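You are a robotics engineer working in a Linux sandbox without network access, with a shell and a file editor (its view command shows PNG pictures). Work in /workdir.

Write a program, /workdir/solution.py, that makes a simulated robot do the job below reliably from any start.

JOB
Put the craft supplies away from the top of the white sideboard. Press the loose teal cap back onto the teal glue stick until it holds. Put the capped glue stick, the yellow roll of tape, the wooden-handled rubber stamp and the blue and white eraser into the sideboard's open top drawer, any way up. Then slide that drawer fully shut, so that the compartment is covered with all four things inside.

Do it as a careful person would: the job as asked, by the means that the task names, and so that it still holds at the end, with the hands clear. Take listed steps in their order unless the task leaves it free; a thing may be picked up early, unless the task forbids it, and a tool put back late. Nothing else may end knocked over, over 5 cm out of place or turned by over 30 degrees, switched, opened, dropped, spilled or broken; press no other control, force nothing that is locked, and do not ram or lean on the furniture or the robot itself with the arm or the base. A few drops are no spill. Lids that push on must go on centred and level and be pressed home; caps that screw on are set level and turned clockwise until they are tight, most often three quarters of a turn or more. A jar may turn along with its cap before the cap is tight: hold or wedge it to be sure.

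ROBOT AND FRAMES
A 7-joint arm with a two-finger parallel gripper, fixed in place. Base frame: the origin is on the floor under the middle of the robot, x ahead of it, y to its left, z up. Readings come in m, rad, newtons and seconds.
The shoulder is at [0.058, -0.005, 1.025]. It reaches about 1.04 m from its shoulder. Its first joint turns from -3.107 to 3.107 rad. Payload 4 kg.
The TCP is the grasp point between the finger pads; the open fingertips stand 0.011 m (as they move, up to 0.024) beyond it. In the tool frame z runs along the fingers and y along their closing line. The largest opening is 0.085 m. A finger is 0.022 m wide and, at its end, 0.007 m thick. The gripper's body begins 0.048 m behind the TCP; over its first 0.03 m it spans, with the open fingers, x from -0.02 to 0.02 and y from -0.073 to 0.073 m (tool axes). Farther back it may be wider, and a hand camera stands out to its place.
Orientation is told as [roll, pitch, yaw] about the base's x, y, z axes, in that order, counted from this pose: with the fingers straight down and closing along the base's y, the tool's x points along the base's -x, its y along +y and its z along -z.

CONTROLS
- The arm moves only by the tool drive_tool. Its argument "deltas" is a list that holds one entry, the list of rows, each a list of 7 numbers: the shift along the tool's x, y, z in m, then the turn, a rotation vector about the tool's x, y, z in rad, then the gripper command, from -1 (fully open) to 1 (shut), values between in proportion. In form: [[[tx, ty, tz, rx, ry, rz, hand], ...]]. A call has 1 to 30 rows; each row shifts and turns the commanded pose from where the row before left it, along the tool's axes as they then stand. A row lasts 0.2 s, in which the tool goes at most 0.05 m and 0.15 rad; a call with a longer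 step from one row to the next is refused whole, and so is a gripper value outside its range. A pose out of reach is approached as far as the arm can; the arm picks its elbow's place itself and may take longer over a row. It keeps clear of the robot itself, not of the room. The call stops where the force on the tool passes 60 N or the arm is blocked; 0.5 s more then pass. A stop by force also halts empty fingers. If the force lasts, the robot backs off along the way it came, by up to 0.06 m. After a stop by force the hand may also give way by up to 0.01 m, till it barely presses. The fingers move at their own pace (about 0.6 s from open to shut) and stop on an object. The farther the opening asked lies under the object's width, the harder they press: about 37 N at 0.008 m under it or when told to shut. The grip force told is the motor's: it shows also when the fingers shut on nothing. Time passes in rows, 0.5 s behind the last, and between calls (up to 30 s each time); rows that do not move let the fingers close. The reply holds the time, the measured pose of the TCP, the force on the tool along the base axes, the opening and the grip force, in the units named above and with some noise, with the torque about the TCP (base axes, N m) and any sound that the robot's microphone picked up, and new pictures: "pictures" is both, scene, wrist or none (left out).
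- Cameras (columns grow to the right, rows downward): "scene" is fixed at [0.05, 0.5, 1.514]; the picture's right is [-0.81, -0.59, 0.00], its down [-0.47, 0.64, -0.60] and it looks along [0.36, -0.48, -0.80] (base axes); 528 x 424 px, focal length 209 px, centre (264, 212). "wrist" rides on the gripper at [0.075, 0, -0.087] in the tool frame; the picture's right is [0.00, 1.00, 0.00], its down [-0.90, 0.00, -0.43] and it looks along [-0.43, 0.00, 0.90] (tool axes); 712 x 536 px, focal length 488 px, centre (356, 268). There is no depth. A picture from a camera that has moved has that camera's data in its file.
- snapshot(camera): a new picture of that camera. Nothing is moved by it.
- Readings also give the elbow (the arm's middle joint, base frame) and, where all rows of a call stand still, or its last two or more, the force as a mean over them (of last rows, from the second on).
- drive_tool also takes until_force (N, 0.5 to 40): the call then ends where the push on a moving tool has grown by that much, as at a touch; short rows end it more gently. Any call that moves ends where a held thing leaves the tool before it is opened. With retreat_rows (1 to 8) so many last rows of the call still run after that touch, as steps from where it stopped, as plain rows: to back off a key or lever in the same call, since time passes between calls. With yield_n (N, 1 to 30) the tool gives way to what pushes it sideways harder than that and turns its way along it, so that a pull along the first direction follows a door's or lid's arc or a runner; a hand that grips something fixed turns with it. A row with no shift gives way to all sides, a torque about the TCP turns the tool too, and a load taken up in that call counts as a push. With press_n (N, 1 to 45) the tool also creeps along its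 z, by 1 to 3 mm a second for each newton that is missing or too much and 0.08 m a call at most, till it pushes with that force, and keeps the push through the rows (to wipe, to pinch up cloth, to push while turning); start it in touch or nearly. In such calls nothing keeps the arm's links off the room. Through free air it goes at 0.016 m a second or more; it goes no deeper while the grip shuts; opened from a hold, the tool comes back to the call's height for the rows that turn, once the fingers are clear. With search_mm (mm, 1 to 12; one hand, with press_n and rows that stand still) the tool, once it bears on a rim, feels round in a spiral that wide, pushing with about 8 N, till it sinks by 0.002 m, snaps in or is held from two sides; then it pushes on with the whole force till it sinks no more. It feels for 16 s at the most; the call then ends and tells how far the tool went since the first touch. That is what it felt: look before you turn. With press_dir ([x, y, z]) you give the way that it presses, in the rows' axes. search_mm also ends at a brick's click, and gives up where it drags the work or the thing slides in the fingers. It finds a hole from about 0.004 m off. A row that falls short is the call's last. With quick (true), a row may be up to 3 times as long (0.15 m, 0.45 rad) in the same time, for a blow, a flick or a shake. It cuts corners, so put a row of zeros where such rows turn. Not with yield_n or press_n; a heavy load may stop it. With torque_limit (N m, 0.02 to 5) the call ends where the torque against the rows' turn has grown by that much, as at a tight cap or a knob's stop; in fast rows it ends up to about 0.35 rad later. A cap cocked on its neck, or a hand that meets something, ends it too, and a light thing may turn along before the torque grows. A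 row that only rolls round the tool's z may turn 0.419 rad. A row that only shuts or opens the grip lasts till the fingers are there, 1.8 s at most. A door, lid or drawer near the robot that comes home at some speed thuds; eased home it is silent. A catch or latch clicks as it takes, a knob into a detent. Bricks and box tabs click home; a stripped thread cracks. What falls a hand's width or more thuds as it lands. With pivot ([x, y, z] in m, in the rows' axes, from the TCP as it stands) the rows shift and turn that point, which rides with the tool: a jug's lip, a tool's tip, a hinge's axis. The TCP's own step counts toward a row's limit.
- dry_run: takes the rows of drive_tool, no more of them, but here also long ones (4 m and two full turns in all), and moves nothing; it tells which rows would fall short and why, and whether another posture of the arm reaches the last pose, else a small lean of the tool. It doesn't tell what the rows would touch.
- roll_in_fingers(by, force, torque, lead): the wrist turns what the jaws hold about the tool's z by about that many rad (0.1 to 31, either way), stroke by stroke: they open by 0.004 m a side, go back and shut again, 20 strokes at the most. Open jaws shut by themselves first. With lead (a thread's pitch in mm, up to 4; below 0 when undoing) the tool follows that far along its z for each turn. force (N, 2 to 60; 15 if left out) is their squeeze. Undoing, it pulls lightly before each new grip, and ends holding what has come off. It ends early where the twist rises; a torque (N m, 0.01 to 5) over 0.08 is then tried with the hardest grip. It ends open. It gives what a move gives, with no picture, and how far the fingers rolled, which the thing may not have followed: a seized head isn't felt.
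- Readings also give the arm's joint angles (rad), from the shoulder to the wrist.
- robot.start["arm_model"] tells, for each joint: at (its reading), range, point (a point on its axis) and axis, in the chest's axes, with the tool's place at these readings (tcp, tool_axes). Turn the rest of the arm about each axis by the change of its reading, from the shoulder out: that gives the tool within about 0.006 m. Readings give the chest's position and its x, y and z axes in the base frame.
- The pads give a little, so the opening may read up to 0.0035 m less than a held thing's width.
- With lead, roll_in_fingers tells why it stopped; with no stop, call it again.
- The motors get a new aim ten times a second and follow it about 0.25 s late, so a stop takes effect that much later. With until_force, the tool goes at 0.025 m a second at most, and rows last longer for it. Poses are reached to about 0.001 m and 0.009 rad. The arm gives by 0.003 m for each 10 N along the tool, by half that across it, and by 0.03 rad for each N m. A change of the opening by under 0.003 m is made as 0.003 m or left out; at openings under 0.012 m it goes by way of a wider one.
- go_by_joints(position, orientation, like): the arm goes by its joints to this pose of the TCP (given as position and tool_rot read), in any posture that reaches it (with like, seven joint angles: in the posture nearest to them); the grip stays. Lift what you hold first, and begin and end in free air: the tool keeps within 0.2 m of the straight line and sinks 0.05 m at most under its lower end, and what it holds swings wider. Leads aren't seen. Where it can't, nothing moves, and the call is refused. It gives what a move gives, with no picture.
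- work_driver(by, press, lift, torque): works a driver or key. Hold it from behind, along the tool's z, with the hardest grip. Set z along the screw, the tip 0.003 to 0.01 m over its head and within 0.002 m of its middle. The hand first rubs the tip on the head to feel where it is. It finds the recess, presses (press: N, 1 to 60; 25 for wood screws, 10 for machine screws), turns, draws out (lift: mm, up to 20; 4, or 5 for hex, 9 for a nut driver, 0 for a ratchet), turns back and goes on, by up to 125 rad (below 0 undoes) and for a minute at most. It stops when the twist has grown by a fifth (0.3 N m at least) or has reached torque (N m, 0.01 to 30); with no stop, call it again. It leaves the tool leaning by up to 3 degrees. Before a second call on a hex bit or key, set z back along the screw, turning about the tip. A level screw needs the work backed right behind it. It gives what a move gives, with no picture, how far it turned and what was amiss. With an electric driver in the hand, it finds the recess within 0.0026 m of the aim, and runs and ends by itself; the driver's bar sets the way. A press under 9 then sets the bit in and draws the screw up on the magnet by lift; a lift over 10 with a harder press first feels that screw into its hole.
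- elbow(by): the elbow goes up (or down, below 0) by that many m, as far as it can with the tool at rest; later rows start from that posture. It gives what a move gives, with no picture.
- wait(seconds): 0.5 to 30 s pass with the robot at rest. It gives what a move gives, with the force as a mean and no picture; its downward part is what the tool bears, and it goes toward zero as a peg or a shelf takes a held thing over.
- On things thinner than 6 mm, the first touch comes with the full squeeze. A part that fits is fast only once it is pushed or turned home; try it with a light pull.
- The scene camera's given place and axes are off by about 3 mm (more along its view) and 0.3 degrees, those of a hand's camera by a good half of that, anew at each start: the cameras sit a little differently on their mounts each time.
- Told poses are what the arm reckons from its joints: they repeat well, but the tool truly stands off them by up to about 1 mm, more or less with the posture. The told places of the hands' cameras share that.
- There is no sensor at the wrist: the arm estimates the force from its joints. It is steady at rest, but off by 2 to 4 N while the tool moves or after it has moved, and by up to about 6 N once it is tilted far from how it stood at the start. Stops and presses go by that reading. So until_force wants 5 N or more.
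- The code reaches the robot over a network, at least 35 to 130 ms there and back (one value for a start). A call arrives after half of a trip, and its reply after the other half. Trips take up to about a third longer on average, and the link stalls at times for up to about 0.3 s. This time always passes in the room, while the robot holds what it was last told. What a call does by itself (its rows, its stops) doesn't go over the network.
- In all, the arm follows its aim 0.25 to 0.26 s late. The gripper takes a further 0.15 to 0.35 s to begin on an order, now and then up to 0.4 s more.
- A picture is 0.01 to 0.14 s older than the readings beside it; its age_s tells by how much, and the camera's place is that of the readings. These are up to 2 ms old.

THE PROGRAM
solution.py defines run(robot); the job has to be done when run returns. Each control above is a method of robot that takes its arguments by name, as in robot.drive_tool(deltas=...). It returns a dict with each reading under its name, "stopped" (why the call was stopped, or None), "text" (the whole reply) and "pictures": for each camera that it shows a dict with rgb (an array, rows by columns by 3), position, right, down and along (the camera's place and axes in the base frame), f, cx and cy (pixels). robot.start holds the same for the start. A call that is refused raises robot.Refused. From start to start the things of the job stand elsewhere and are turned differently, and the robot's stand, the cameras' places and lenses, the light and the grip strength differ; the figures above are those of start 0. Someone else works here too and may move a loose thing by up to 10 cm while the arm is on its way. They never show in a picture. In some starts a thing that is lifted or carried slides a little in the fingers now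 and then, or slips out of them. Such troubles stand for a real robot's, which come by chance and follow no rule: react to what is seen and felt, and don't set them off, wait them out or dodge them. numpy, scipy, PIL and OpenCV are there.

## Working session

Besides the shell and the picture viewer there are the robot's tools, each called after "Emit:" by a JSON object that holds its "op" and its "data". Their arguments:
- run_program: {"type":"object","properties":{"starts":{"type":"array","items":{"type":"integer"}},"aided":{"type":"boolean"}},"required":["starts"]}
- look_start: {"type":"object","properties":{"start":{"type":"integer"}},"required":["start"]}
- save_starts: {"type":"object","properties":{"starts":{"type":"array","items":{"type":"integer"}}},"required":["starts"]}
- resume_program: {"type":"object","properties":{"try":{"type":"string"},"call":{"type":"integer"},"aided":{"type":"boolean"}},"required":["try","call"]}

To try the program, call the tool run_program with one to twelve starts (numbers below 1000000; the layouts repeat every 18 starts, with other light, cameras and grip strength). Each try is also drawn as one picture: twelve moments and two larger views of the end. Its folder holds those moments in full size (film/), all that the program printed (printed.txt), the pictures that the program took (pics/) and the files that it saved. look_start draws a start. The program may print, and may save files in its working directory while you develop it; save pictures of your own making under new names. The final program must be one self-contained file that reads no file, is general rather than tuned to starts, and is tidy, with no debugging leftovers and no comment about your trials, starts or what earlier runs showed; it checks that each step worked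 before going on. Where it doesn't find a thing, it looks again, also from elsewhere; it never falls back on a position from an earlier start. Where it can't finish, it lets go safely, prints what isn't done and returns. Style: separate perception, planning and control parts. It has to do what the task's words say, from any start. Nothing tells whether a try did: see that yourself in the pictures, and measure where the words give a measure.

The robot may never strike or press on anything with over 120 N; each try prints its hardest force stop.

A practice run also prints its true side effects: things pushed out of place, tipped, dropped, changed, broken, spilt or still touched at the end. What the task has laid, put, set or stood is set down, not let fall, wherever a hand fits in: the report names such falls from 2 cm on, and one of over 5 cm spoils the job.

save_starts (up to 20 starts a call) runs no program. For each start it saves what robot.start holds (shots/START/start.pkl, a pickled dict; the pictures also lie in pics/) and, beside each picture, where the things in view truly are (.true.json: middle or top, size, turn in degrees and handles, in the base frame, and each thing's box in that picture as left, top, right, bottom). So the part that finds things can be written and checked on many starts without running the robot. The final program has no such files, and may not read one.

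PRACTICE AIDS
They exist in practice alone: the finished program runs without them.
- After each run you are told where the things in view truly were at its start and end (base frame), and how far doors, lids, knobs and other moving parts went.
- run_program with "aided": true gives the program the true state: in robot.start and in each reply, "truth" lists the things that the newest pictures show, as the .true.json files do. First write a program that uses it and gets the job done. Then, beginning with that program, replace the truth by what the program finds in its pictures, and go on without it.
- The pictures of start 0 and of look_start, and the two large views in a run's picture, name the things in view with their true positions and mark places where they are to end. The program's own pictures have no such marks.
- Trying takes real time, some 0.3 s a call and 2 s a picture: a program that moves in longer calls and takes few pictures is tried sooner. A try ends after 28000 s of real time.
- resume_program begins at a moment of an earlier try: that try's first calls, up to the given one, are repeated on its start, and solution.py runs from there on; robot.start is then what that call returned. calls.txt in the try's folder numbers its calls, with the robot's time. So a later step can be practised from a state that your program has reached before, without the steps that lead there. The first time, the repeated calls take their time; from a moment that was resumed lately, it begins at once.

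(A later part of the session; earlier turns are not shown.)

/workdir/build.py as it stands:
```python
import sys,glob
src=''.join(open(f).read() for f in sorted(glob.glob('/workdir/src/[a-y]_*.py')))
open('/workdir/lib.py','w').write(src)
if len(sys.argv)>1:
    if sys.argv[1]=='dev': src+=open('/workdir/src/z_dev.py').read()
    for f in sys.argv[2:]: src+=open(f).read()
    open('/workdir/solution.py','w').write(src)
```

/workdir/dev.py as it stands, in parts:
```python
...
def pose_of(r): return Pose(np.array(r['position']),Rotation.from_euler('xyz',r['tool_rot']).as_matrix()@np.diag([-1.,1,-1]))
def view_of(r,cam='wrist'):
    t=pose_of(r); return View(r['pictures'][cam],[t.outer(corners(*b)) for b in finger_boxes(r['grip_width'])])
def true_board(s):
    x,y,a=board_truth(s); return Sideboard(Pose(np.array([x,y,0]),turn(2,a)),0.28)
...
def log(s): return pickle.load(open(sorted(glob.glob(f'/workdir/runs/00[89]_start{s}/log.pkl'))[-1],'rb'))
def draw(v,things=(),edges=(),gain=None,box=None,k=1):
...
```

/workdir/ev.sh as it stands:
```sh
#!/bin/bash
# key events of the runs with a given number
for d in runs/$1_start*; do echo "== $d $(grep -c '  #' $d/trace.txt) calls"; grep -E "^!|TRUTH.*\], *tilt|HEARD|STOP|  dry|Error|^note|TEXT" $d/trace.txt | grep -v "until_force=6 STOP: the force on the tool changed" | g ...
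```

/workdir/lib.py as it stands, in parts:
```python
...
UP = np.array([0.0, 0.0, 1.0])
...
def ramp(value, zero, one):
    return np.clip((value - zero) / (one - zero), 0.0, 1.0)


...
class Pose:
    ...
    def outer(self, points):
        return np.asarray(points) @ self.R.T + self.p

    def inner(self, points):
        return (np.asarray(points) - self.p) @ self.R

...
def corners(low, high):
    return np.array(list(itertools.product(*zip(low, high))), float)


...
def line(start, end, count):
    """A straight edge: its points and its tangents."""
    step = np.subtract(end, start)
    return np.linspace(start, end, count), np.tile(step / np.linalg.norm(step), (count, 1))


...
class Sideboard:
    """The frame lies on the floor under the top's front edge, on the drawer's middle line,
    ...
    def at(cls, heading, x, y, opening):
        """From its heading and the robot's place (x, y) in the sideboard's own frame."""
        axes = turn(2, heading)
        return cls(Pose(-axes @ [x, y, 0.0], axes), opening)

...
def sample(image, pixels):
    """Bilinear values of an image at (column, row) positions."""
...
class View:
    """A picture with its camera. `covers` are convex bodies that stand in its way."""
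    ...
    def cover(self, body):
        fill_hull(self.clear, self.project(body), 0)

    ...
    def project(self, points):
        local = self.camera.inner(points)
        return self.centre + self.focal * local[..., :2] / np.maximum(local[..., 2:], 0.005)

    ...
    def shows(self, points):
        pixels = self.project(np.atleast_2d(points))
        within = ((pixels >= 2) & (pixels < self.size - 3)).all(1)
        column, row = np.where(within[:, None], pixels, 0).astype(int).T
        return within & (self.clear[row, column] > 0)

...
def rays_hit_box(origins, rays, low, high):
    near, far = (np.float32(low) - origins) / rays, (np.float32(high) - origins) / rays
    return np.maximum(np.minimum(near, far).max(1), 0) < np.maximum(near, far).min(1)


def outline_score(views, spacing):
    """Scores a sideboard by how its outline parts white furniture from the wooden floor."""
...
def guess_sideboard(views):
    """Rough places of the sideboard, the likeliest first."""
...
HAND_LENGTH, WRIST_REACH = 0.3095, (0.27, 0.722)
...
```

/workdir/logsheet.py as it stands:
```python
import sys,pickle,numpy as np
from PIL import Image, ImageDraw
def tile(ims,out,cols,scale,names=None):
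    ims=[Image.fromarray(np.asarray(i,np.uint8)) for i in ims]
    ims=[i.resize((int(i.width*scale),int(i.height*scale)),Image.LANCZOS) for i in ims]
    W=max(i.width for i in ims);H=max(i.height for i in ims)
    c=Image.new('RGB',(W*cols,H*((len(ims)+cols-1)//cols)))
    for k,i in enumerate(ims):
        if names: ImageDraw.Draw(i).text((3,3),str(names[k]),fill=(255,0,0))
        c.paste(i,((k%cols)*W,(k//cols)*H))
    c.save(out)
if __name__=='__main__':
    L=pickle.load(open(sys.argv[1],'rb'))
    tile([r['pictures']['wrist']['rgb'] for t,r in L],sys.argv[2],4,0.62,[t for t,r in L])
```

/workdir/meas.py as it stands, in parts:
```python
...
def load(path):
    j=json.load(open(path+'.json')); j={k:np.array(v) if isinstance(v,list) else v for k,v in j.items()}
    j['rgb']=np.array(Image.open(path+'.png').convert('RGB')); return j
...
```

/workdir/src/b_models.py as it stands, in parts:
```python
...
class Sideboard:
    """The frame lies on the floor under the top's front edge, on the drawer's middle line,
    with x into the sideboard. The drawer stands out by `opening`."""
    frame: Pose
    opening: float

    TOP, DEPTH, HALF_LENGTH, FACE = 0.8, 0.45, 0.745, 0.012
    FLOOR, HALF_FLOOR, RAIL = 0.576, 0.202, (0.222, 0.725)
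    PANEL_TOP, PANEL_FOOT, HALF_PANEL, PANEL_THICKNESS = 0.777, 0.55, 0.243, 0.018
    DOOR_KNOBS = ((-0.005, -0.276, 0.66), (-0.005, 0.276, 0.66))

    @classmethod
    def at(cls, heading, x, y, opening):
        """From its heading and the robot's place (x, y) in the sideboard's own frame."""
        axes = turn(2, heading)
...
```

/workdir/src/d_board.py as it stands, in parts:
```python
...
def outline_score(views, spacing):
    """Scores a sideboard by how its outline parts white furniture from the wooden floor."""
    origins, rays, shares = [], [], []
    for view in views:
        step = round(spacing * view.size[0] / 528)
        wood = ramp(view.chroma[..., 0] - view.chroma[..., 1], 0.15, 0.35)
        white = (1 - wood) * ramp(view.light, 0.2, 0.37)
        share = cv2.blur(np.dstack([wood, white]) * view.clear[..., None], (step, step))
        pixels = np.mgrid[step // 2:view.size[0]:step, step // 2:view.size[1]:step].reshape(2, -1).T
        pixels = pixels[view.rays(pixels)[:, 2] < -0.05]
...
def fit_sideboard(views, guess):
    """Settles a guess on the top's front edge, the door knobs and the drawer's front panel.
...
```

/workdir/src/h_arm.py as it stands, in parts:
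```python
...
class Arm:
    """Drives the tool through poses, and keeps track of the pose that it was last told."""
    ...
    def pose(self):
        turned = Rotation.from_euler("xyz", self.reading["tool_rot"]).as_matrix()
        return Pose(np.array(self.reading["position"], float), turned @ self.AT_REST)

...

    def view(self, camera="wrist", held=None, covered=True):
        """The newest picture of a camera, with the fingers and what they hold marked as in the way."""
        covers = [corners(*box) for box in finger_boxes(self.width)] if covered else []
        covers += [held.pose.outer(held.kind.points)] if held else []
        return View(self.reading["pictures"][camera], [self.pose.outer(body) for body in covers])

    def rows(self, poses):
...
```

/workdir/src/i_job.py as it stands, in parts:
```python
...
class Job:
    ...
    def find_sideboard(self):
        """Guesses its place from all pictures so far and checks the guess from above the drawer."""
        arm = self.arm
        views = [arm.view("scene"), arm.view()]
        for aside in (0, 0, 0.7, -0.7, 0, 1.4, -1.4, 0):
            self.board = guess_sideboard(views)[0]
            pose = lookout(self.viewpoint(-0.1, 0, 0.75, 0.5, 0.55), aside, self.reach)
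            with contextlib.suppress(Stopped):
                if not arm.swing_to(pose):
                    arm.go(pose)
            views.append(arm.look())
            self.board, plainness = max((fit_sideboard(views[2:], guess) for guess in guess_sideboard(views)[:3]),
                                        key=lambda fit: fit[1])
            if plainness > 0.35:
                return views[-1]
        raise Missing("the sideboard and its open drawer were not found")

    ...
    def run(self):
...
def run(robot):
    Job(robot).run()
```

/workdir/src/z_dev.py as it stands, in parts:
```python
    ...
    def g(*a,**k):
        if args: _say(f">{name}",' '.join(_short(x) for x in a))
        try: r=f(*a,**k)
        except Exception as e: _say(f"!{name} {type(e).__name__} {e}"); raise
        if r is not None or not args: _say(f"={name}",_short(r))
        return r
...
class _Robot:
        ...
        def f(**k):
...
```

View /workdir/v/a.png

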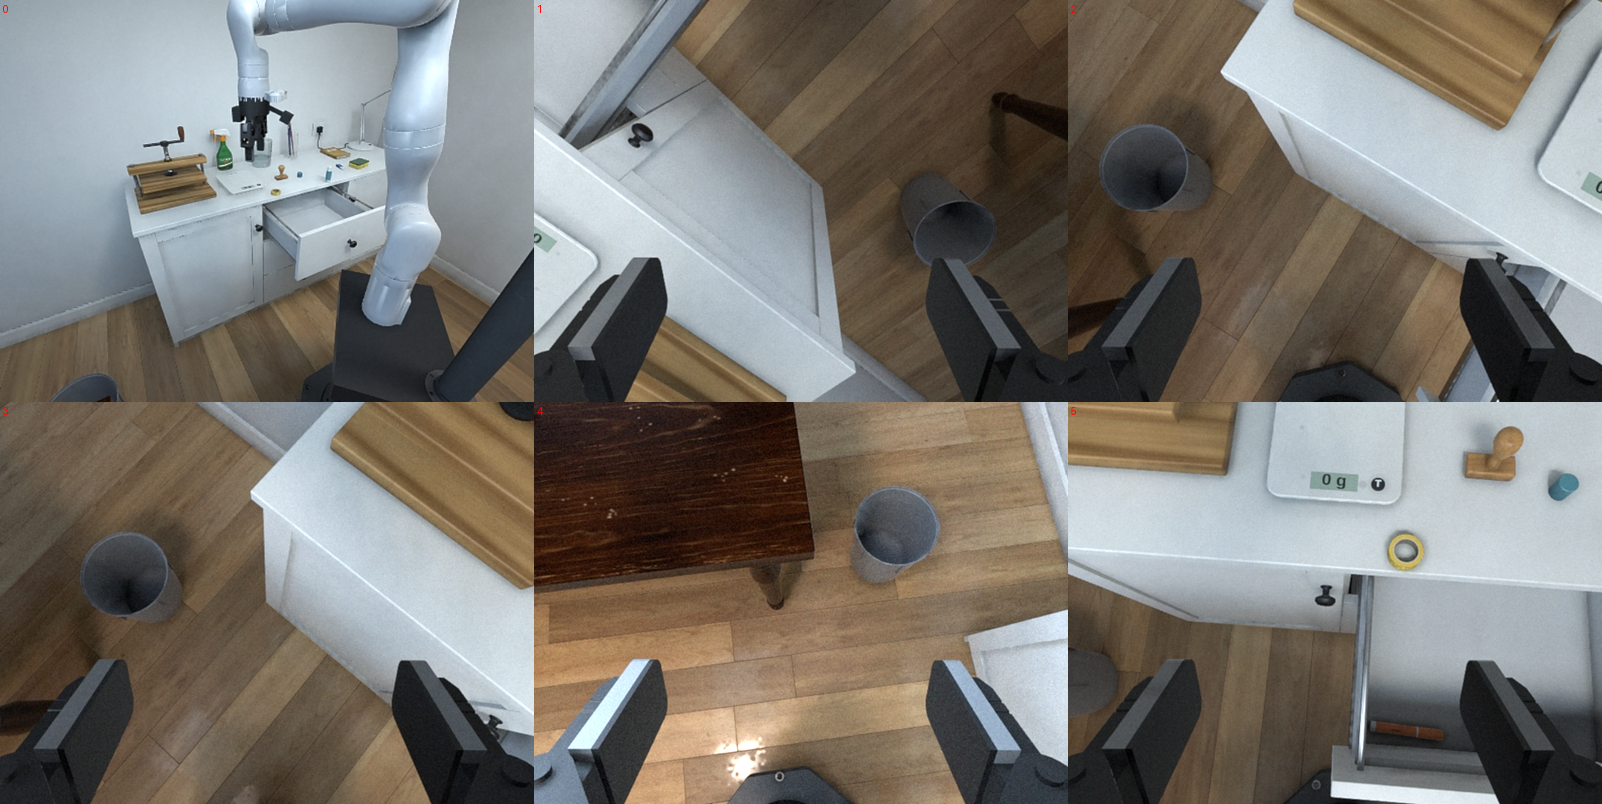

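```bash
cd /workdir; ls shots | tr '\n' ' '; cat truthlib.py | head -30; cat > t14.py <<'E'
from dev import *
import multiprocessing as mp
def one(s):
    r=pickle.load(open(f'shots/{s}/start.pkl','rb')); b=true_board(int(s)%18)
    V=[view_of(r,'scene'),view_of(r)]
    G=guess_sideboard(V); sc=outline_score(V,9)
    e=G[0].numbers-b.numbers
    return f"{s} err {np.round(e,2)} score {sc(G[0].numbers):.3f} true {sc(b.numbers):.3f} next {[round(sc(g.numbers),3) for g in G[1:] if abs(g.numbers-G[0].numbers)[:3].max()>.1][:1]}"
with mp.Pool(2) as p:
    for o in p.imap(one,sorted(os.listdir('shots'),key=int)): print(o)
E
time python t14.py
```

```text
0 1 10 11 12 13 14 15 16 17 2 3 4 5 6 7 8 9 import json, numpy as np
def board_truth(s):
    T={}
    for c in ('scene','wrist'):
        for th in json.load(open(f'/workdir/shots/{s%18}/pics/000_{c}.true.json'))['things']: T[th['name']]=th
    dr=T['top sideboard drawer']; a=np.arctan2(-dr['axis'][1],-dr['axis'][0])
    o=np.array(dr['handles'][0][:2])+0.29*np.array([np.cos(a),np.sin(a)])
    return o[0],o[1],a
0 err [-0.03 -0.01 -0.04  0.02] score 0.304 true 0.298 next [0.299]
1 err [ 0.06 -0.    0.05 -0.01] score 0.274 true 0.269 next []
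2 err [-0.02 -0.02 -0.02  0.02] score 0.349 true 0.338 next []
3 err [ 0.01 -0.03  0.01  0.03] score 0.414 true 0.406 next []
4 err [-0.04  0.   -0.04  0.01] score 0.275 true 0.262 next []
5 err [-0.03 -0.02 -0.03  0.02] score 0.338 true 0.333 next [0.331]
6 err [-0.01 -0.02 -0.01  0.02] score 0.249 true 0.243 next [0.224]
7 err [-0.07 -0.05 -0.09  0.04] score 0.312 true 0.302 next [0.302]
8 err [-0.01 -0.02 -0.    0.01] score 0.302 true 0.299 next []
9 err [ 0.01 -0.01  0.01 -0.  ] score 0.326 true 0.311 next [0.314]
10 err [-0.   -0.03  0.02  0.02] score 0.360 true 0.351 next []
11 err [ 0.02 -0.03  0.03  0.03] score 0.312 true 0.303 next [0.276]
12 err [-0.44  0.07 -0.89 -0.05] score 0.369 true 0.278 next []
13 err [-0.   -0.04  0.03  0.03] score 0.363 true 0.351 next []
14 err [-0.02 -0.   -0.01  0.01] score 0.418 true 0.412 next []
15 err [-0.07 -0.   -0.08  0.02] score 0.295 true 0.280 next []
16 err [ 0.05 -0.04  0.06  0.03] score 0.279 true 0.258 next [0.25]
17 err [-0.35  0.22 -0.32 -0.1 ] score 0.402 true 0.394 next [0.395]
real	0m13.731s
user	0m20.352s
sys	0m0.314s
```

```bash
cd /workdir; cat > t15.py <<'E'
from dev import *
ims=[]
def outline(b):
    E=[]
    for lo,hi in (((0,-.745,0),(.45,.745,.8)),((b.panel,-.235,.55),(0,.235,.77))):
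        C=corners(lo,hi)
        for i in range(8):
            for j in range(i):
                if (C[i]!=C[j]).sum()==1: E.append(b.frame.outer(np.linspace(C[i],C[j],60)))
    return E
for s in sys.argv[1:]:
    r=pickle.load(open(f'shots/{s}/start.pkl','rb')); b=true_board(int(s)%18)
    V=[view_of(r,'scene'),view_of(r)]; G=guess_sideboard(V)[0]
    for v in V:
        wood = ramp(v.chroma[..., 0] - v.chroma[..., 1], 0.15, 0.35); white = (1 - wood) * ramp(v.light, 0.2, 0.37)
        a=draw(v,edges=outline(b)); 
        m=copy.copy(v); m.rgb=np.dstack([wood*200+white*120,white*120+wood*120,white*200])*v.clear[...,None]
        ims+=[cv2.resize(x,(528,400)) for x in (a,draw(m,edges=outline(G),gain=1))]
tile(ims,'v/a.png',4,.8,['']*len(ims))
E
python t15.py 12 17
```

```text
(no output)
```

View /workdir/v/a.png

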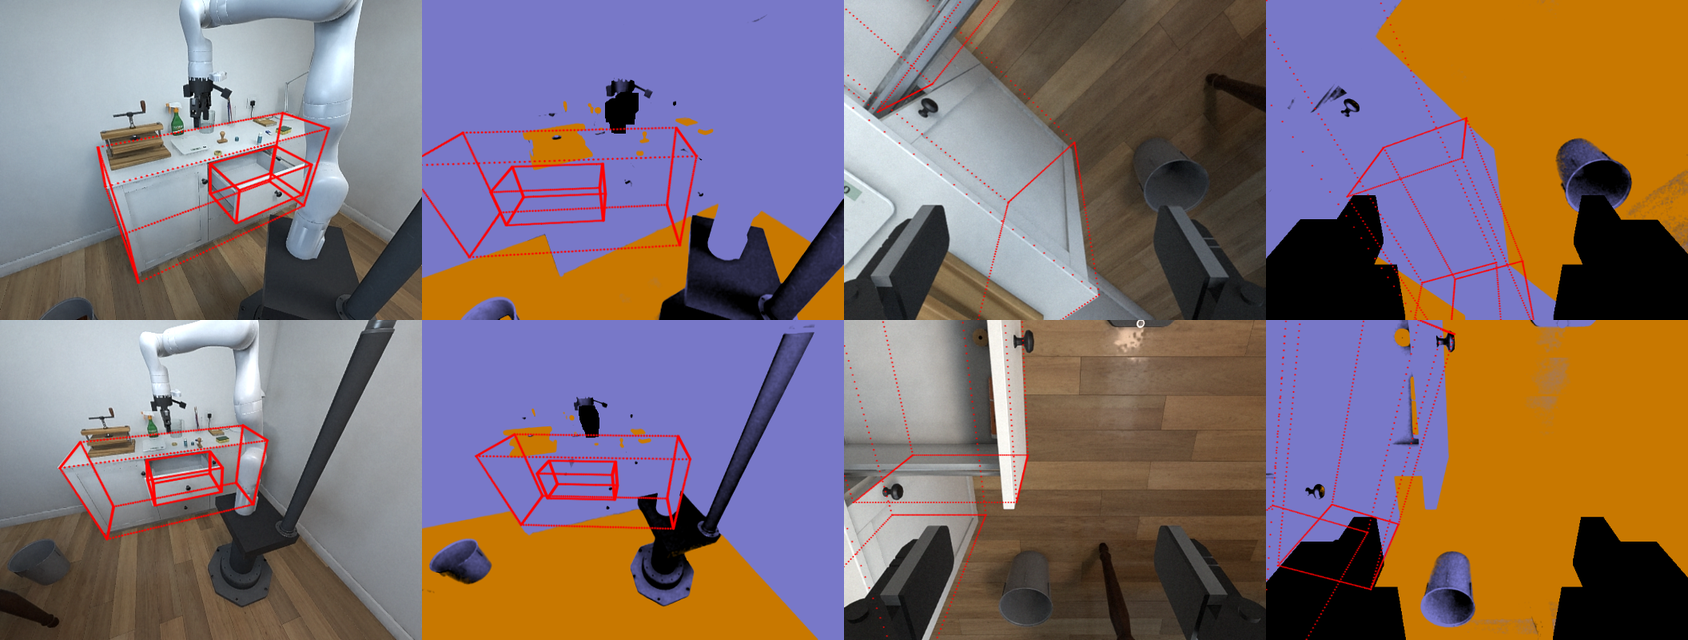

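Emit:
{"op": "save_starts", "data": {"starts": [1008,1009,1010,1011,1012,1013,1014,1015,1016,1017,1018,1019,1020,1021,1022,1023,1024,1025]}}

```text
shots/1008: start.pkl, pics/000_scene.true.json, pics/000_wrist.true.json
shots/1009: start.pkl, pics/000_scene.true.json, pics/000_wrist.true.json
shots/1010: start.pkl, pics/000_scene.true.json, pics/000_wrist.true.json
shots/1011: start.pkl, pics/000_scene.true.json, pics/000_wrist.true.json
shots/1012: start.pkl, pics/000_scene.true.json, pics/000_wrist.true.json
shots/1013: start.pkl, pics/000_scene.true.json, pics/000_wrist.true.json
shots/1014: start.pkl, pics/000_scene.true.json, pics/000_wrist.true.json
shots/1015: start.pkl, pics/000_scene.true.json, pics/000_wrist.true.json
shots/1016: start.pkl, pics/000_scene.true.json, pics/000_wrist.true.json
shots/1017: start.pkl, pics/000_scene.true.json, pics/000_wrist.true.json
shots/1018: start.pkl, pics/000_scene.true.json, pics/000_wrist.true.json
shots/1019: start.pkl, pics/000_scene.true.json, pics/000_wrist.true.json
shots/1020: start.pkl, pics/000_scene.true.json, pics/000_wrist.true.json
shots/1021: start.pkl, pics/000_scene.true.json, pics/000_wrist.true.json
shots/1022: start.pkl, pics/000_scene.true.json, pics/000_wrist.true.json
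shots/1023: start.pkl, pics/000_scene.true.json, pics/000_wrist.true.json
shots/1024: start.pkl, pics/000_scene.true.json, pics/000_wrist.true.json
shots/1025: start.pkl, pics/000_scene.true.json, pics/000_wrist.true.json
```

```bash
cd /workdir; cat > t16.py <<'E'
from dev import *
import multiprocessing as mp
def make(P):
  def outline_score(views, spacing):
    origins, rays, shares = [], [], []
    for view in views:
        step = round(spacing * view.size[0] / 528)
        wood = ramp(view.chroma[..., 0] - view.chroma[..., 1], 0.15, 0.35)
        white = (1 - wood) * ramp(view.light, 0.2, 0.37)
        share = cv2.blur(np.dstack([wood, white]) * view.clear[..., None], (step, step))
        pixels = np.mgrid[step // 2:view.size[0]:step, step // 2:view.size[1]:step].reshape(2, -1).T
        pixels = pixels[view.rays(pixels)[:, 2] < -0.05]
        origins.append(np.tile(view.camera.p, (len(pixels), 1)))
        rays.append(view.rays(pixels))
        shares.append(share[pixels[:, 1], pixels[:, 0]])
    origins, rays = np.vstack(origins).astype(np.float32), np.vstack(rays).astype(np.float32)
    wood, white = np.vstack(shares).T
    def score(numbers):
        board = Sideboard.at(*numbers)
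        axes = board.frame.R.astype(np.float32)
        eye, ray = (origins - board.frame.p.astype(np.float32)) @ axes, rays @ axes + np.float32(1e-9)
        body = rays_hit_box(eye, ray, (board.FACE, -board.HALF_LENGTH, 0), (board.DEPTH, board.HALF_LENGTH, board.TOP))
        drawer = rays_hit_box(eye, ray, (board.panel, -0.235, board.PANEL_FOOT), (0.1, 0.235, 0.77))
        on_floor = eye - ray * (eye[:, 2:] / ray[:, 2:])
        on_top = eye - ray * ((eye[:, 2:] - board.TOP) / ray[:, 2:])
        top = body & (on_top[:, 0] > 0.06) & (np.abs(on_top[:, 1]) < board.HALF_LENGTH)
        floor = (on_floor[:, 0] < board.DEPTH)
        near = (on_floor[:, 0] > -1.3) & (np.abs(on_floor[:, 1]) < 0.9)
        return float(np.where(body | drawer, P[0] * white - np.where(top, P[1], 1.0) * wood,
                              np.where(floor, -np.where(near,P[2],P[3]) * white, -P[4]*wood)).mean())
    return score
  return outline_score
def cover_arm(v,r):
    t=pose_of(r); sh=np.add(r["chest position"], r["arm_model"]["point"][1])
    J=[sh-[0,0,.3],sh,np.array(r['elbow']),t.outer([0,0,-HAND_LENGTH]),t.outer([0,0,-.08])]
    C=corners([-.055]*3,[.055]*3)
    for a,b in zip(J,J[1:]): v.cover(np.vstack([a+C,b+C]))
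def one(a):
    s,P=a
    lib.outline_score=make(P)
    r=pickle.load(open(f'shots/{s}/start.pkl','rb')); b=true_board(int(s)%18)
    V=[view_of(r,'scene'),view_of(r)]
    if P[5]: cover_arm(V[0],r)
    G=guess_sideboard(V); sc=lib.outline_score(V,9)
    e=G[0].numbers-b.numbers
    return np.r_[e,sc(G[0].numbers)-sc(b.numbers)]
S=sorted(os.listdir('shots'),key=int)
if __name__=='__main__':
  with mp.Pool(2) as p:
    for P in eval(sys.argv[1]):
        E=np.array(p.map(one,[(s,P) for s in S])); bad=np.abs(E[:,:3]).max(1)>.1
        print(P,'rms',np.sqrt((E[~bad]**2).mean(0)).round(3),'bad',[(S[i],E[i].round(2).tolist()) for i in np.nonzero(bad)[0]],flush=True)
E
time python t16.py "[(0,.3,.8,.1,.5,0),(0,.3,.8,.1,.5,1),(0,.3,.5,.0,1,1),(0.05,.3,.5,.2,.5,1)]"
```

```text
(0, 0.3, 0.8, 0.1, 0.5, 0) rms [0.023 0.019 0.032 0.037 0.005] bad [('0', [-1.16, 0.29, 1.05, -0.37, 0.0]), ('1', [-0.03, 0.22, -0.56, -0.03, 0.02]), ('6', [-0.42, 0.37, -0.86, -0.21, 0.03]), ('14', [-0.96, 0.47, 1.47, -0.75, 0.0]), ('15', [-0.7, 0.44, 1.59, -0.19, 0.03]), ('1009', [0.01, 0.27, -0.56, -0.25, 0.01]), ('1012', [-0.54, 0.47, 1.64, -1.0, 0.01]), ('1014', [-0.11, 0.23, -0.67, -0.05, 0.01]), ('1018', [-0.24, 0.23, -1.3, 0.07, 0.03])]
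(0, 0.3, 0.8, 0.1, 0.5, 1) rms [0.021 0.02  0.029 0.025 0.005] bad [('0', [-1.22, 0.25, 1.39, -0.7, 0.0]), ('1', [0.01, 0.21, -0.57, 0.01, 0.02]), ('6', [-0.4, 0.36, -0.87, -0.13, 0.03]), ('15', [-0.43, 0.47, 1.63, -0.56, 0.03]), ('1012', [-0.55, 0.46, 1.63, -0.64, 0.01]), ('1014', [-0.28, 0.31, -0.8, -0.14, 0.01]), ('1018', [-0.32, 0.17, -1.67, 0.31, 0.04])]
(0, 0.3, 0.5, 0.0, 1, 1) rms [nan nan nan nan nan] bad [('0', [2.14, -1.33, -0.08, 0.63, 0.02]), ('1', [-2.33, -0.72, 1.45, 0.19, 0.03]), ('2', [1.74, -0.21, -1.08, 0.68, 0.02]), ('3', [-1.56, -0.21, 1.91, -0.54, 0.02]), ('4', [2.81, -0.73, -0.59, 0.43, 0.02]), ('5', [-2.09, -0.49, 1.34, -0.12, 0.01]), ('6', [-2.63, -0.74, 1.43, 0.07, 0.03]), ('7', [-1.55, -0.57, 0.99, -0.04, 0.03]), ('8', [2.01, -0.84, -0.52, 0.33, 0.02]), ('9', [-1.65, -0.78, 1.35, 0.19, 0.02]), ('10', [-2.82, -0.65, 1.02, 0.17, 0.01]), ('11', [-1.73, -0.25, 0.47, -0.0, 0.02]), ('12', [2.33, -0.87, -0.52, 0.25, 0.02]), ('13', [-2.18, -0.5, 0.81, 0.12, 0.01]), ('14', [1.67, -0.45, -0.99, 0.48, 0.02]), ('15', [4.22, -1.0, 1.1, 0.05, 0.04]), ('16', [-1.48, -0.51, 0.93, -0.0, 0.04]), ('17', [4.03, -0.79, 1.45, -0.18, 0.02]), ('1008', [-1.89, -0.06, 1.08, 0.0, 0.02]), ('1009', [-1.92, -0.67, 1.33, 0.1, 0.02]), ('1010', [1.65, -0.98, -0.22, 0.54, 0.02]), ('1011', [-1.51, 0.09, 1.2, -0.07, 0.02]), ('1012', [2.03, -1.36, -0.49, 0.63, 0.03]), ('1013', [-1.93, -0.47, 1.48, 0.01, 0.02]), ('1014', [-2.72, -0.74, 1.43, 0.02, 0.03]), ('1015', [-2.0, -0.76, 1.13, 0.13, 0.03]), ('1016', [1.69, -0.91, -0.94, 0.63, 0.03]), ('1017', [-1.04, -0.67, 1.12, -0.08, 0.03]), ('1018', [-2.84, -0.86, 1.77, -0.1, 0.04]), ('1019', [-1.6, -0.72, 0.83, 0.02, 0.03]), ('1020', [2.14, -0.28, -1.37, 0.29, 0.02]), ('1021', [-2.35, -0.3, 1.13, -0.08, 0.01]), ('1022', [1.79, -0.93, -0.14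, 0.3, 0.02]), ('1023', [2.32, -1.35, -0.91, 1.03, 0.03]), ('1024', [-1.04, -0.75, 1.18, -0.15, 0.03]), ('1025', [2.8, -0.17, -1.13, 0.4, 0.03])]
(0.05, 0.3, 0.5, 0.2, 0.5, 1) rms [0.029 0.021 0.038 0.025 0.005] bad []/workdir/t16.py:52: RuntimeWarning: Mean of empty slice.
  print(P,'rms',np.sqrt((E[~bad]**2).mean(0)).round(3),'bad',[(S[i],E[i].round(2).tolist()) for i in np.nonzero(bad)[0]],flush=True)
numpy/_core/_methods.py:136: RuntimeWarning: invalid value encountered in divide
  ret = um.true_divide(

real	1m34.370s
user	2m42.541s
sys	0m1.619s
```

```bash
cd /workdir; python - <<'E'
from dev import *
ims=[]
for s in (17,0,6,15,1,12):
    r=pickle.load(open(f'shots/{s}/start.pkl','rb')); b=true_board(s); v=view_of(r,'scene')
    X,Y=np.mgrid[0.8:-2.2:-0.01,2:-2:-0.01]
    P=b.frame.outer(np.c_[X.ravel(),Y.ravel(),0*X.ravel()]); ok=v.shows(P)&(v.camera.inner(P)[:,2]>0.1)
    im=(sample(v.rgb,v.project(P))*ok[:,None]).reshape(*X.shape,3).astype(np.uint8).copy()
    for y in (-1,-.745,.745,1): cv2.line(im,(int((2-y)*100),0),(int((2-y)*100),300),(255,0,0))
    for x in (0,.45): cv2.line(im,(0,int((.8-x)*100)),(400,int((.8-x)*100)),(255,0,0))
    ims.append(im)
tile(ims,'v/a.png',3,1.2,['']*6)
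E
```

```text
(no output)
```

View /workdir/v/a.png

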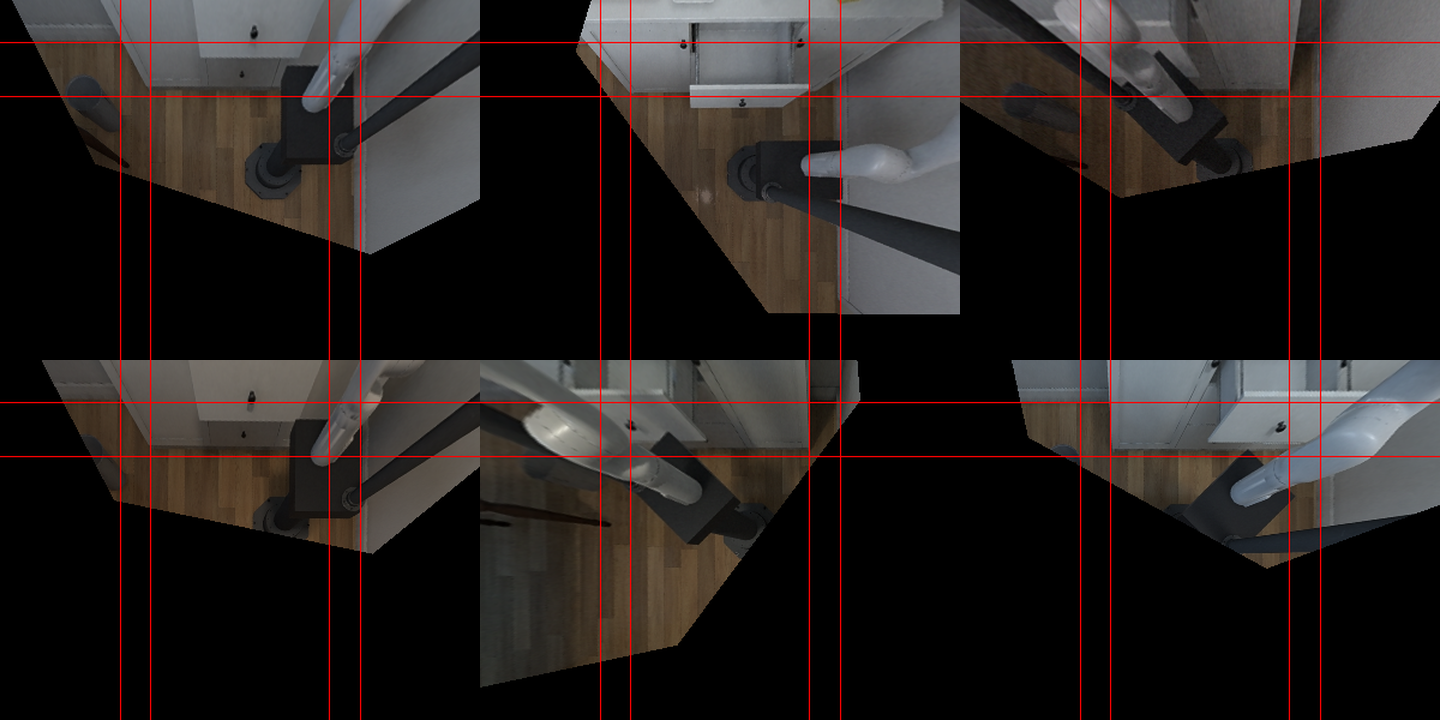

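```bash
cd /workdir; sed -i 's/floor = (on_floor\[:, 0\] < board.DEPTH)$/floor = (on_floor[:, 0] < board.DEPTH) \& (on_floor[:, 1] > -0.95)/; s/near = .*/near = (on_floor[:, 0] > -1.0) \& (on_floor[:, 1] < 1.0)/' t16.py; time python t16.py "[(0,.3,.5,.5,1,1),(0,.3,.5,.5,1,0),(0,.3,1,1,1,1),(0.0,.15,.3,.3,1,1),(0.03,.2,.5,.3,1,1)]" 2>&1 | cut -c1-600
```

```text
(0, 0.3, 0.5, 0.5, 1, 1) rms [0.037 0.026 0.03  0.025 0.005] bad []
(0, 0.3, 0.5, 0.5, 1, 0) rms [0.033 0.022 0.032 0.031 0.005] bad [('1009', [0.15, 0.03, 0.04, -0.05, 0.01])]
(0, 0.3, 1, 1, 1, 1) rms [0.034 0.02  0.024 0.021 0.004] bad []
(0.0, 0.15, 0.3, 0.3, 1, 1) rms [0.035 0.032 0.038 0.06  0.005] bad []
(0.03, 0.2, 0.5, 0.3, 1, 1) rms [0.027 0.029 0.03  0.031 0.005] bad []
real	1m56.529s
user	3m17.754s
sys	0m1.745s
```

```bash
cd /workdir; python - <<'E'
p='src/d_board.py'; s=open(p).read()
a=s.index("        floor = (on_floor"); b=s.index("    return score\n\n\ndef guess")
s=s[:a]+'''        floor = ~body & ~drawer & (on_floor[:, 0] < board.DEPTH) & (on_floor[:, 1] > board.SIDE_WALL)
        return -float(np.where(floor, white, np.where(top, 0.3, 1.0) * wood).mean())
'''+s[b:]
s=s.replace('"""Scores a sideboard by how its outline parts white furniture from the wooden floor."""','"""Scores a sideboard by how its outline parts white furniture and walls from the wooden floor."""')
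open(p,'w').write(s)
p='src/b_models.py'; s=open(p).read()
s=s.replace("TOP, DEPTH, HALF_LENGTH, FACE = 0.8, 0.45, 0.745, 0.012","TOP, DEPTH, HALF_LENGTH, FACE, SIDE_WALL = 0.8, 0.45, 0.745, 0.012, -0.95")
open(p,'w').write(s)
p='src/h_arm.py'; s=open(p).read()
s=s.replace('''    def view(self, camera="wrist", held=None, covered=True):
        """The newest picture of a camera, with the fingers and what they hold marked as in the way."""''','''    def view(self, held=None, covered=True):
        """The newest wrist picture, with the fingers and what they hold marked as in the way."""''')
s=s.replace('''        return View(self.reading["pictures"][camera], [self.pose.outer(body) for body in covers])
''','''        return View(self.reading["pictures"]["wrist"], [self.pose.outer(body) for body in covers])

    def scene_view(self):
        """The newest scene picture, with the arm marked as in the way."""
        joints = [self.reach.shoulder - 0.3 * UP, self.reach.shoulder, np.array(self.reading["elbow"]),
                  self.pose.outer([0, 0, -HAND_LENGTH]), self.pose.p]
        girth = corners([-0.055] * 3, [0.055] * 3)
        return View(self.reading["pictures"]["scene"], [np.vstack([a + girth, b + girth]) for a, b in zip(joints, joints[1:])])
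''')
open(p,'w').write(s)
p='src/i_job.py'; s=open(p).read()
s=s.replace('[arm.view("scene"), arm.view()]','[arm.scene_view(), arm.view()]')
open(p,'w').write(s)
E
python build.py; cat > t14.py <<'E'
from dev import *
import multiprocessing as mp, types
def views(r):
    a=Arm(types.SimpleNamespace(start=r)); return [a.scene_view(),a.view()]
def one(s):
    r=pickle.load(open(f'shots/{s}/start.pkl','rb')); b=true_board(int(s)%18)
    G=guess_sideboard(views(r))
    return np.abs(G[0].numbers-b.numbers)
def two(run):
    L=pickle.load(open(f'{run}/log.pkl','rb')); b=true_board(int(run.split('start')[1])%18); V=views(L[0][1])+[view_of(L[1][1])]
    G=guess_sideboard(V); F=[fit_sideboard(V[2:],g) for g in G[:3]]; f=max(F,key=lambda x:x[1])
    return f"{run[5:]} {np.round(G[0].numbers-b.numbers,2)} -> {np.round(f[0].numbers-b.numbers,3)} {[round(x[1],2) for x in F]}"
with mp.Pool(2) as p:
    E=np.array(p.map(one,sorted(os.listdir('shots'),key=int))); print(np.percentile(E,[50,90,100],axis=0))
    for o in p.imap(two,sorted(glob.glob('runs/017_*')+glob.glob('runs/02*')+glob.glob('runs/012_*')+glob.glob('runs/019*7'))): print(o)
L=pickle.load(open('runs/020_start12/log.pkl','rb')); V=views(L[0][1])+[view_of(r) for _,r in L[1:5]]
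G=guess_sideboard(V); print(G[0].numbers-true_board(12).numbers,fit_sideboard(V[2:],G[0])[1])
E
time python t14.py
```

```text
[[0.0148 0.0161 0.0163 0.0179]
 [0.0418 0.0292 0.0383 0.0335]
 [0.1107 0.0435 0.0586 0.0436]]
012_start1 [ 0.01 -0.01  0.02  0.01] -> [ 0.002  0.004  0.001 -0.006] [0.57, 0.57, 0.57]
012_start2 [-0.   -0.01  0.01  0.02] -> [-0.012  0.01  -0.013 -0.006] [0.61, 0.61, 0.61]
012_start3 [ 0.   -0.01  0.02  0.01] -> [ 0.002 -0.001  0.001  0.001] [0.56, 0.59, 0.59]
012_start4 [0.   0.   0.02 0.  ] -> [ 0.    -0.002  0.    -0.001] [0.58, 0.57, 0.56]
012_start5 [ 0.   -0.    0.01  0.01] -> [-0.007  0.003 -0.005 -0.003] [0.61, 0.61, 0.61]
012_start6 [ 0.01 -0.02  0.    0.02] -> [-0.002  0.002 -0.002 -0.005] [0.6, 0.6, 0.6]
017_start10 [ 0.01 -0.02  0.    0.02] -> [-0.001 -0.     0.002 -0.005] [0.63, 0.63, 0.63]
017_start15 [-0.   -0.01  0.    0.02] -> [-0.01   0.01  -0.008 -0.003] [0.62, 0.62, 0.62]
017_start2 [-0.   -0.01  0.01  0.02] -> [-0.005  0.008 -0.008 -0.006] [0.61, 0.61, 0.61]
017_start6 [-0.01 -0.01 -0.    0.01] -> [-0.002  0.002 -0.003 -0.005] [0.6, 0.6, 0.6]
019_start7 [ 0.01 -0.01 -0.02  0.01] -> [-0.009  0.001 -0.011 -0.002] [0.61, 0.61, 0.6]
020_start11 [ 0.   -0.01  0.    0.01] -> [ 0.001  0.003 -0.003 -0.003] [0.65, 0.65, 0.65]
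020_start12 [ 0.02 -0.02  0.01  0.04] -> [-0.003 -0.001 -0.077 -0.039] [0.0, np.float64(0.02), np.float64(0.02)]
020_start13 [ 0.02 -0.01  0.01  0.01] -> [ 0.002  0.003  0.001 -0.005] [0.62, 0.62, 0.62]
020_start14 [-0.    0.01  0.03 -0.  ] -> [-0.004  0.004 -0.002 -0.004] [0.62, 0.62, 0.62]
[ 0.0282 -0.023   0.0166  0.0429] 0.3110401631990572
real	0m47.149s
user	1m20.268s
sys	0m1.111s
```

```bash
cd /workdir; python build.py dev
```

```text
(no output)
```

Emit:
{"op": "run_program", "data": {"starts": [12,16,17,7,8,9], "aided": true}}

```text
start 12: the program ran to its end; ended at 219 s after 81 calls; force stops 0; side effects: none; picture: runs/022_start12/film.png
truly, at the start (base frame, m): glue stick middle [0.26, -0.658, 0.842], turned 30.0 degrees; washi tape roll middle [0.465, -0.471, 0.807], turned -179.0 degrees; rubber stamp middle [0.48, -0.632, 0.839], turned 44.0 degrees; eraser middle [0.211, -0.857, 0.806], turned 123.0 degrees; top sideboard drawer middle [0.239, -0.494, 0.628], slid to 0.28 (shut 0.0, open 0.348)
truly, at the end (base frame, m): top sideboard drawer middle [0.437, -0.692, 0.628], slid to -0.0 (shut 0.0, open 0.348); sponge middle [0.119, -0.911, 0.816]; kitchen scale middle [0.651, -0.524, 0.809], turned -135.0 degrees; measuring jug middle [0.624, -0.792, 0.872], turned -105.0 degrees
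truly, parts that move: top sideboard drawer slides from 0 (shut) to 348 (open) mm: 280 at the start, -0 to 280 on the way, -0 at the end; kitchen scale tare button slides from 0 (shut) to 2 (open) mm: -0 at the start, -0 to -0 on the way, -0 at the end; Advent journal cover turns from 0 (shut) to 175 (open) degrees: -0 at the start, -0 to -0 on the way, -0 at the end; middle sideboard drawer slides from 0 (shut) to 348 (open) mm: 0 at the start, 0 to 0 on the way, 0 at the end; book press crank turns from 0 (shut) to 2520 (open) degrees: 0.1 at the start, 0.1 to 0.1 on the way, 0.1 at the end; book press platen slides from 0 (shut) to 56 (open) mm: 0 at the start, 0 to 0 on the way, 0 at the end; left sideboard door turns from 0 (shut) to 108 (open) degrees: 0 at the start, 0 to 0 on the way, 0 at the end
All done.

start 16: the program ran to its end; ended at 223 s after 82 calls; force stops 0; side effects: none; picture: runs/022_start16/film.png
truly, at the start (base frame, m): glue stick middle [0.807, 0.119, 0.842], turned 118.0 degrees; washi tape roll middle [0.784, 0.202, 0.807], turned -48.0 degrees; top sideboard drawer inside top [0.58, 0.07, 0.576], turned -90.0 degrees; rubber stamp middle [0.672, 0.019, 0.839], turned 180.0 degrees; eraser middle [0.808, -0.076, 0.806], turned -132.0 degrees; top sideboard drawer middle [0.518, 0.07, 0.628], slid to 0.28 (shut 0.0, open 0.348); kitchen scale tare button middle [0.768, 0.285, 0.819], slid to -0.0 (shut 0.0, open 0.002); glue stick cap middle [0.786, 0.05, 0.812], turned 0.0 degrees
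truly, at the end (base frame, m): top sideboard drawer middle [0.798, 0.07, 0.628], slid to -0.0 (shut 0.0, open 0.348); kitchen scale tare button middle [0.768, 0.285, 0.819], slid to -0.0 (shut 0.0, open 0.002); kitchen scale middle [0.854, 0.34, 0.809], turned -90.0 degrees
truly, parts that move: top sideboard drawer slides from 0 (shut) to 348 (open) mm: 280 at the start, -0 to 280 on the way, -0 at the end; kitchen scale tare button slides from 0 (shut) to 2 (open) mm: -0 at the start, -0 to -0 on the way, -0 at the end; Advent journal cover turns from 0 (shut) to 175 (open) degrees: -0 at the start, -0 to -0 on the way, -0 at the end; middle sideboard drawer slides from 0 (shut) to 348 (open) mm: 0 at the start, 0 to 0 on the way, 0 at the end
All done.

start 17: the program ran to its end; ended at 218 s after 80 calls; force stops 0; side effects: none; picture: runs/022_start17/film.png
truly, at the start (base frame, m): glue stick middle [0.203, -0.696, 0.842], turned -122.0 degrees; washi tape roll middle [0.279, -0.775, 0.807], turned -92.0 degrees; top sideboard drawer inside top [0.27, -0.58, 0.576], turned 180.0 degrees; rubber stamp middle [0.099, -0.679, 0.839], turned 92.0 degrees; top sideboard drawer middle [0.27, -0.518, 0.628], slid to 0.28 (shut 0.0, open 0.348)
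truly, at the end (base frame, m): top sideboard drawer middle [0.27, -0.798, 0.628], slid to -0.0 (shut 0.0, open 0.348); kitchen scale tare button middle [0.377, -0.712, 0.819], slid to -0.0 (shut 0.0, open 0.002); kitchen scale middle [0.432, -0.798, 0.809], turned 180.0 degrees; measuring jug middle [0.221, -0.968, 0.872], turned -150.0 degrees; sponge middle [-0.11, -0.728, 0.816]
truly, parts that move: top sideboard drawer slides from 0 (shut) to 348 (open) mm: 280 at the start, -0 to 280 on the way, -0 at the end; kitchen scale tare button slides from 0 (shut) to 2 (open) mm: -0 at the start, -0 to -0 on the way, -0 at the end; book press crank turns from 0 (shut) to 2520 (open) degrees: 0.1 at the start, 0.1 to 0.1 on the way, 0.1 at the end; book press platen slides from 0 (shut) to 56 (open) mm: 0 at the start, 0 to 0 on the way, 0 at the end; Advent journal cover turns from 0 (shut) to 175 (open) degrees: -0 at the start, -0 to -0 on the way, -0 at the end
All done.

start 7: the program ran to its end; ended at 343 s after 117 calls; force stops 0; side effects: none; picture: runs/022_start7/film.png
truly, at the start (base frame, m): glue stick middle [0.443, 0.526, 0.842], turned 44.0 degrees; washi tape roll middle [0.53, 0.638, 0.807], turned 44.0 degrees; top sideboard drawer inside top [0.431, 0.389, 0.576], turned -45.0 degrees; rubber stamp middle [0.841, 0.319, 0.839], turned 99.0 degrees; eraser middle [0.563, 0.373, 0.806], turned 60.0 degrees; top sideboard drawer middle [0.388, 0.345, 0.628], slid to 0.28 (shut 0.0, open 0.348)
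truly, at the end (base frame, m): rubber stamp middle [0.841, 0.319, 0.839], turned 99.0 degrees; eraser middle [0.563, 0.373, 0.806], turned 60.0 degrees; top sideboard drawer middle [0.388, 0.345, 0.628], slid to 0.28 (shut 0.0, open 0.348); thread spool middle [0.363, 0.247, 0.597], turned -41.0 degrees; thread spool middle [0.332, 0.281, 0.597], turned -57.0 degrees; thread spool middle [0.398, 0.212, 0.597], turned -43.0 degrees; glue stick cap middle [0.357, 0.278, 0.588], turned 14.0 degrees; highlighter middle [0.236, 0.368, 0.584], turned -48.0 degrees; sponge middle [0.805, 0.225, 0.816]
truly, parts that move: top sideboard drawer slides from 0 (shut) to 348 (open) mm: 280 at the start, 280 to 280 on the way, 280 at the end; kitchen scale tare button slides from 0 (shut) to 2 (open) mm: -0 at the start, -0 to -0 on the way, -0 at the end; Advent journal cover turns from 0 (shut) to 175 (open) degrees: -0 at the start, -0 to -0 on the way, -0 at the end; middle sideboard drawer slides from 0 (shut) to 348 (open) mm: 0 at the start, 0 to 0 on the way, 0 at the end; book press crank turns from 0 (shut) to 2520 (open) degrees: 0.1 at the start, 0.1 to 0.1 on the way, 0.1 at the end; book press platen slides from 0 (shut) to 56 (open) mm: 0 at the start, 0 to 0 on the way, 0 at the end
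Trying again: the cap slipped out of the fingers.
Trying again: the fingers met something on their way to the cap.
Trying again: the fingers met something on their way to the cap.
Trying again: the fingers met something on their way to the cap.
Trying again: the fingers met something on their way to the cap.
Trying again: the fingers met something on their way to the cap.
Trying again: the fingers met something on their way to the cap.
Giving up: the fingers met something on their way to the cap.
Not done: the cap is not on the glue stick; the glue stick is not in the drawer; the tape is not in the drawer; the stamp is not in the drawer; the eraser is not in the drawer; the drawer is not shut.

start 8: the program ran to its end; ended at 316 s after 106 calls; force stops 1, the hardest at 67 N; side effects: none; picture: runs/022_start8/film.png
truly, at the start (base frame, m): glue stick middle [0.708, 0.09, 0.842], turned -98.0 degrees; washi tape roll middle [0.838, 0.114, 0.807], turned 87.0 degrees; top sideboard drawer inside top [0.58, 0.07, 0.576], turned -90.0 degrees; rubber stamp middle [0.903, -0.07, 0.839], turned 84.0 degrees; eraser middle [0.742, -0.1, 0.806], turned 109.0 degrees; top sideboard drawer middle [0.518, 0.07, 0.628], slid to 0.28 (shut 0.0, open 0.348)
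truly, at the end (base frame, m): glue stick middle [0.708, 0.09, 0.842], turned -98.0 degrees; top sideboard drawer inside top [0.563, 0.07, 0.576], turned -90.0 degrees; rubber stamp middle [0.903, -0.07, 0.839], turned 84.0 degrees; eraser middle [0.742, -0.1, 0.806], turned 109.0 degrees; top sideboard drawer middle [0.502, 0.07, 0.628], slid to 0.2963 (shut 0.0, open 0.348); kitchen scale middle [0.798, 0.424, 0.809], turned -90.0 degrees; glue stick cap middle [0.543, 0.231, 0.588], turned 33.0 degrees; highlighter middle [0.411, 0.193, 0.584], turned -93.0 degrees; thread spool middle [0.417, 0.064, 0.597], turned -102.0 degrees; measuring jug middle [0.968, 0.214, 0.872], turned -60.0 degrees; thread spool middle [0.416, 0.016, 0.597], turned -86.0 degrees; thread spool middle [0.415, -0.032, 0.597], turned -88.0 degrees
truly, parts that move: top sideboard drawer slides from 0 (shut) to 348 (open) mm: 280 at the start, 279.5 to 296.3 on the way, 296.3 at the end; kitchen scale tare button slides from 0 (shut) to 2 (open) mm: -0 at the start, -0 to -0 on the way, -0 at the end; Advent journal cover turns from 0 (shut) to 175 (open) degrees: -0 at the start, -0 to -0 on the way, -0 at the end; water mister trigger turns from 0 (shut) to 20 (open) degrees: -0 at the start, -0 to -0 on the way, -0 at the end; middle sideboard drawer slides from 0 (shut) to 348 (open) mm: 0 at the start, 0 to 0 on the way, 0 at the end; left sideboard door turns from 0 (shut) to 108 (open) degrees: 0 at the start, 0 to 0 on the way, 0 at the end
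Trying again: the cap slipped out of the fingers.
Trying again: the cap slipped out of the fingers.
Trying again: the fingers did not close on the cap as they should.
Trying again: the fingers did not close on the cap as they should.
Trying again: the fingers met something on their way to the cap.
Trying again: the fingers did not close on the cap as they should.
Trying again: the fingers did not close on the cap as they should.
Giving up: stopped in row 2: the force on the tool passed its limit at 67 N (the readings are from after the stop); the commanded pose is now the measured one.
Not done: the cap is not on the glue stick; the glue stick is not in the drawer; the tape is not in the drawer; the stamp is not in the drawer; the eraser is not in the drawer; the drawer is not shut.

start 9: the program ran to its end; ended at 216 s after 79 calls; force stops 0; side effects: none; picture: runs/022_start9/film.png
truly, at the start (base frame, m): glue stick middle [0.706, 0.202, 0.842], turned 42.0 degrees; washi tape roll middle [0.764, 0.2, 0.807], turned 17.0 degrees; top sideboard drawer inside top [0.58, 0.17, 0.576], turned -90.0 degrees; rubber stamp middle [0.792, 0.043, 0.839], turned 97.0 degrees; eraser middle [0.878, -0.087, 0.806], turned -151.0 degrees; top sideboard drawer middle [0.518, 0.17, 0.628], slid to 0.28 (shut 0.0, open 0.348); sponge middle [0.728, -0.21, 0.816]; glue stick cap middle [0.684, 0.15, 0.812], turned 0.0 degrees
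truly, at the end (base frame, m): top sideboard drawer middle [0.798, 0.17, 0.628], slid to -0.0 (shut 0.0, open 0.348); kitchen scale tare button middle [0.666, 0.385, 0.819], slid to -0.0 (shut 0.0, open 0.002); kitchen scale middle [0.752, 0.44, 0.809], turned -90.0 degrees; measuring jug middle [0.921, 0.23, 0.872], turned -60.0 degrees; art brush middle [0.926, 0.043, 0.924], turned 94.0 degrees; water mister middle [0.962, 0.44, 0.912], turned -90.0 degrees; art brush middle [0.937, 0.05, 0.926], turned 98.0 degrees; tall glass middle [0.94, 0.028, 0.875], turned 0.0 degrees; art brush middle [0.954, 0.045, 0.926], turned 50.0 degrees
truly, parts that move: top sideboard drawer slides from 0 (shut) to 348 (open) mm: 280 at the start, -0 to 280 on the way, -0 at the end; kitchen scale tare button slides from 0 (shut) to 2 (open) mm: -0 at the start, -0 to -0 on the way, -0 at the end; book press crank turns from 0 (shut) to 2520 (open) degrees: 0.1 at the start, 0.1 to 0.1 on the way, 0.1 at the end; Advent journal cover turns from 0 (shut) to 175 (open) degrees: -0 at the start, -0 to -0 on the way, -0 at the end; middle sideboard drawer slides from 0 (shut) to 348 (open) mm: 0 at the start, 0 to 0 on the way, 0 at the end
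All done.
```

```bash
cd /workdir; ./ev.sh 021; grep -h =match runs/021*/trace.txt | awk '{print $2}' | sort | head -5 | tr '\n' ' '
```

```text
== runs/021_start*  callsgrep: runs/021_start*/trace.txt: No such file or directory
grep: runs/021_start*/trace.txt: No such file or directory
grep: runs/021*/trace.txt: No such file or directory
```

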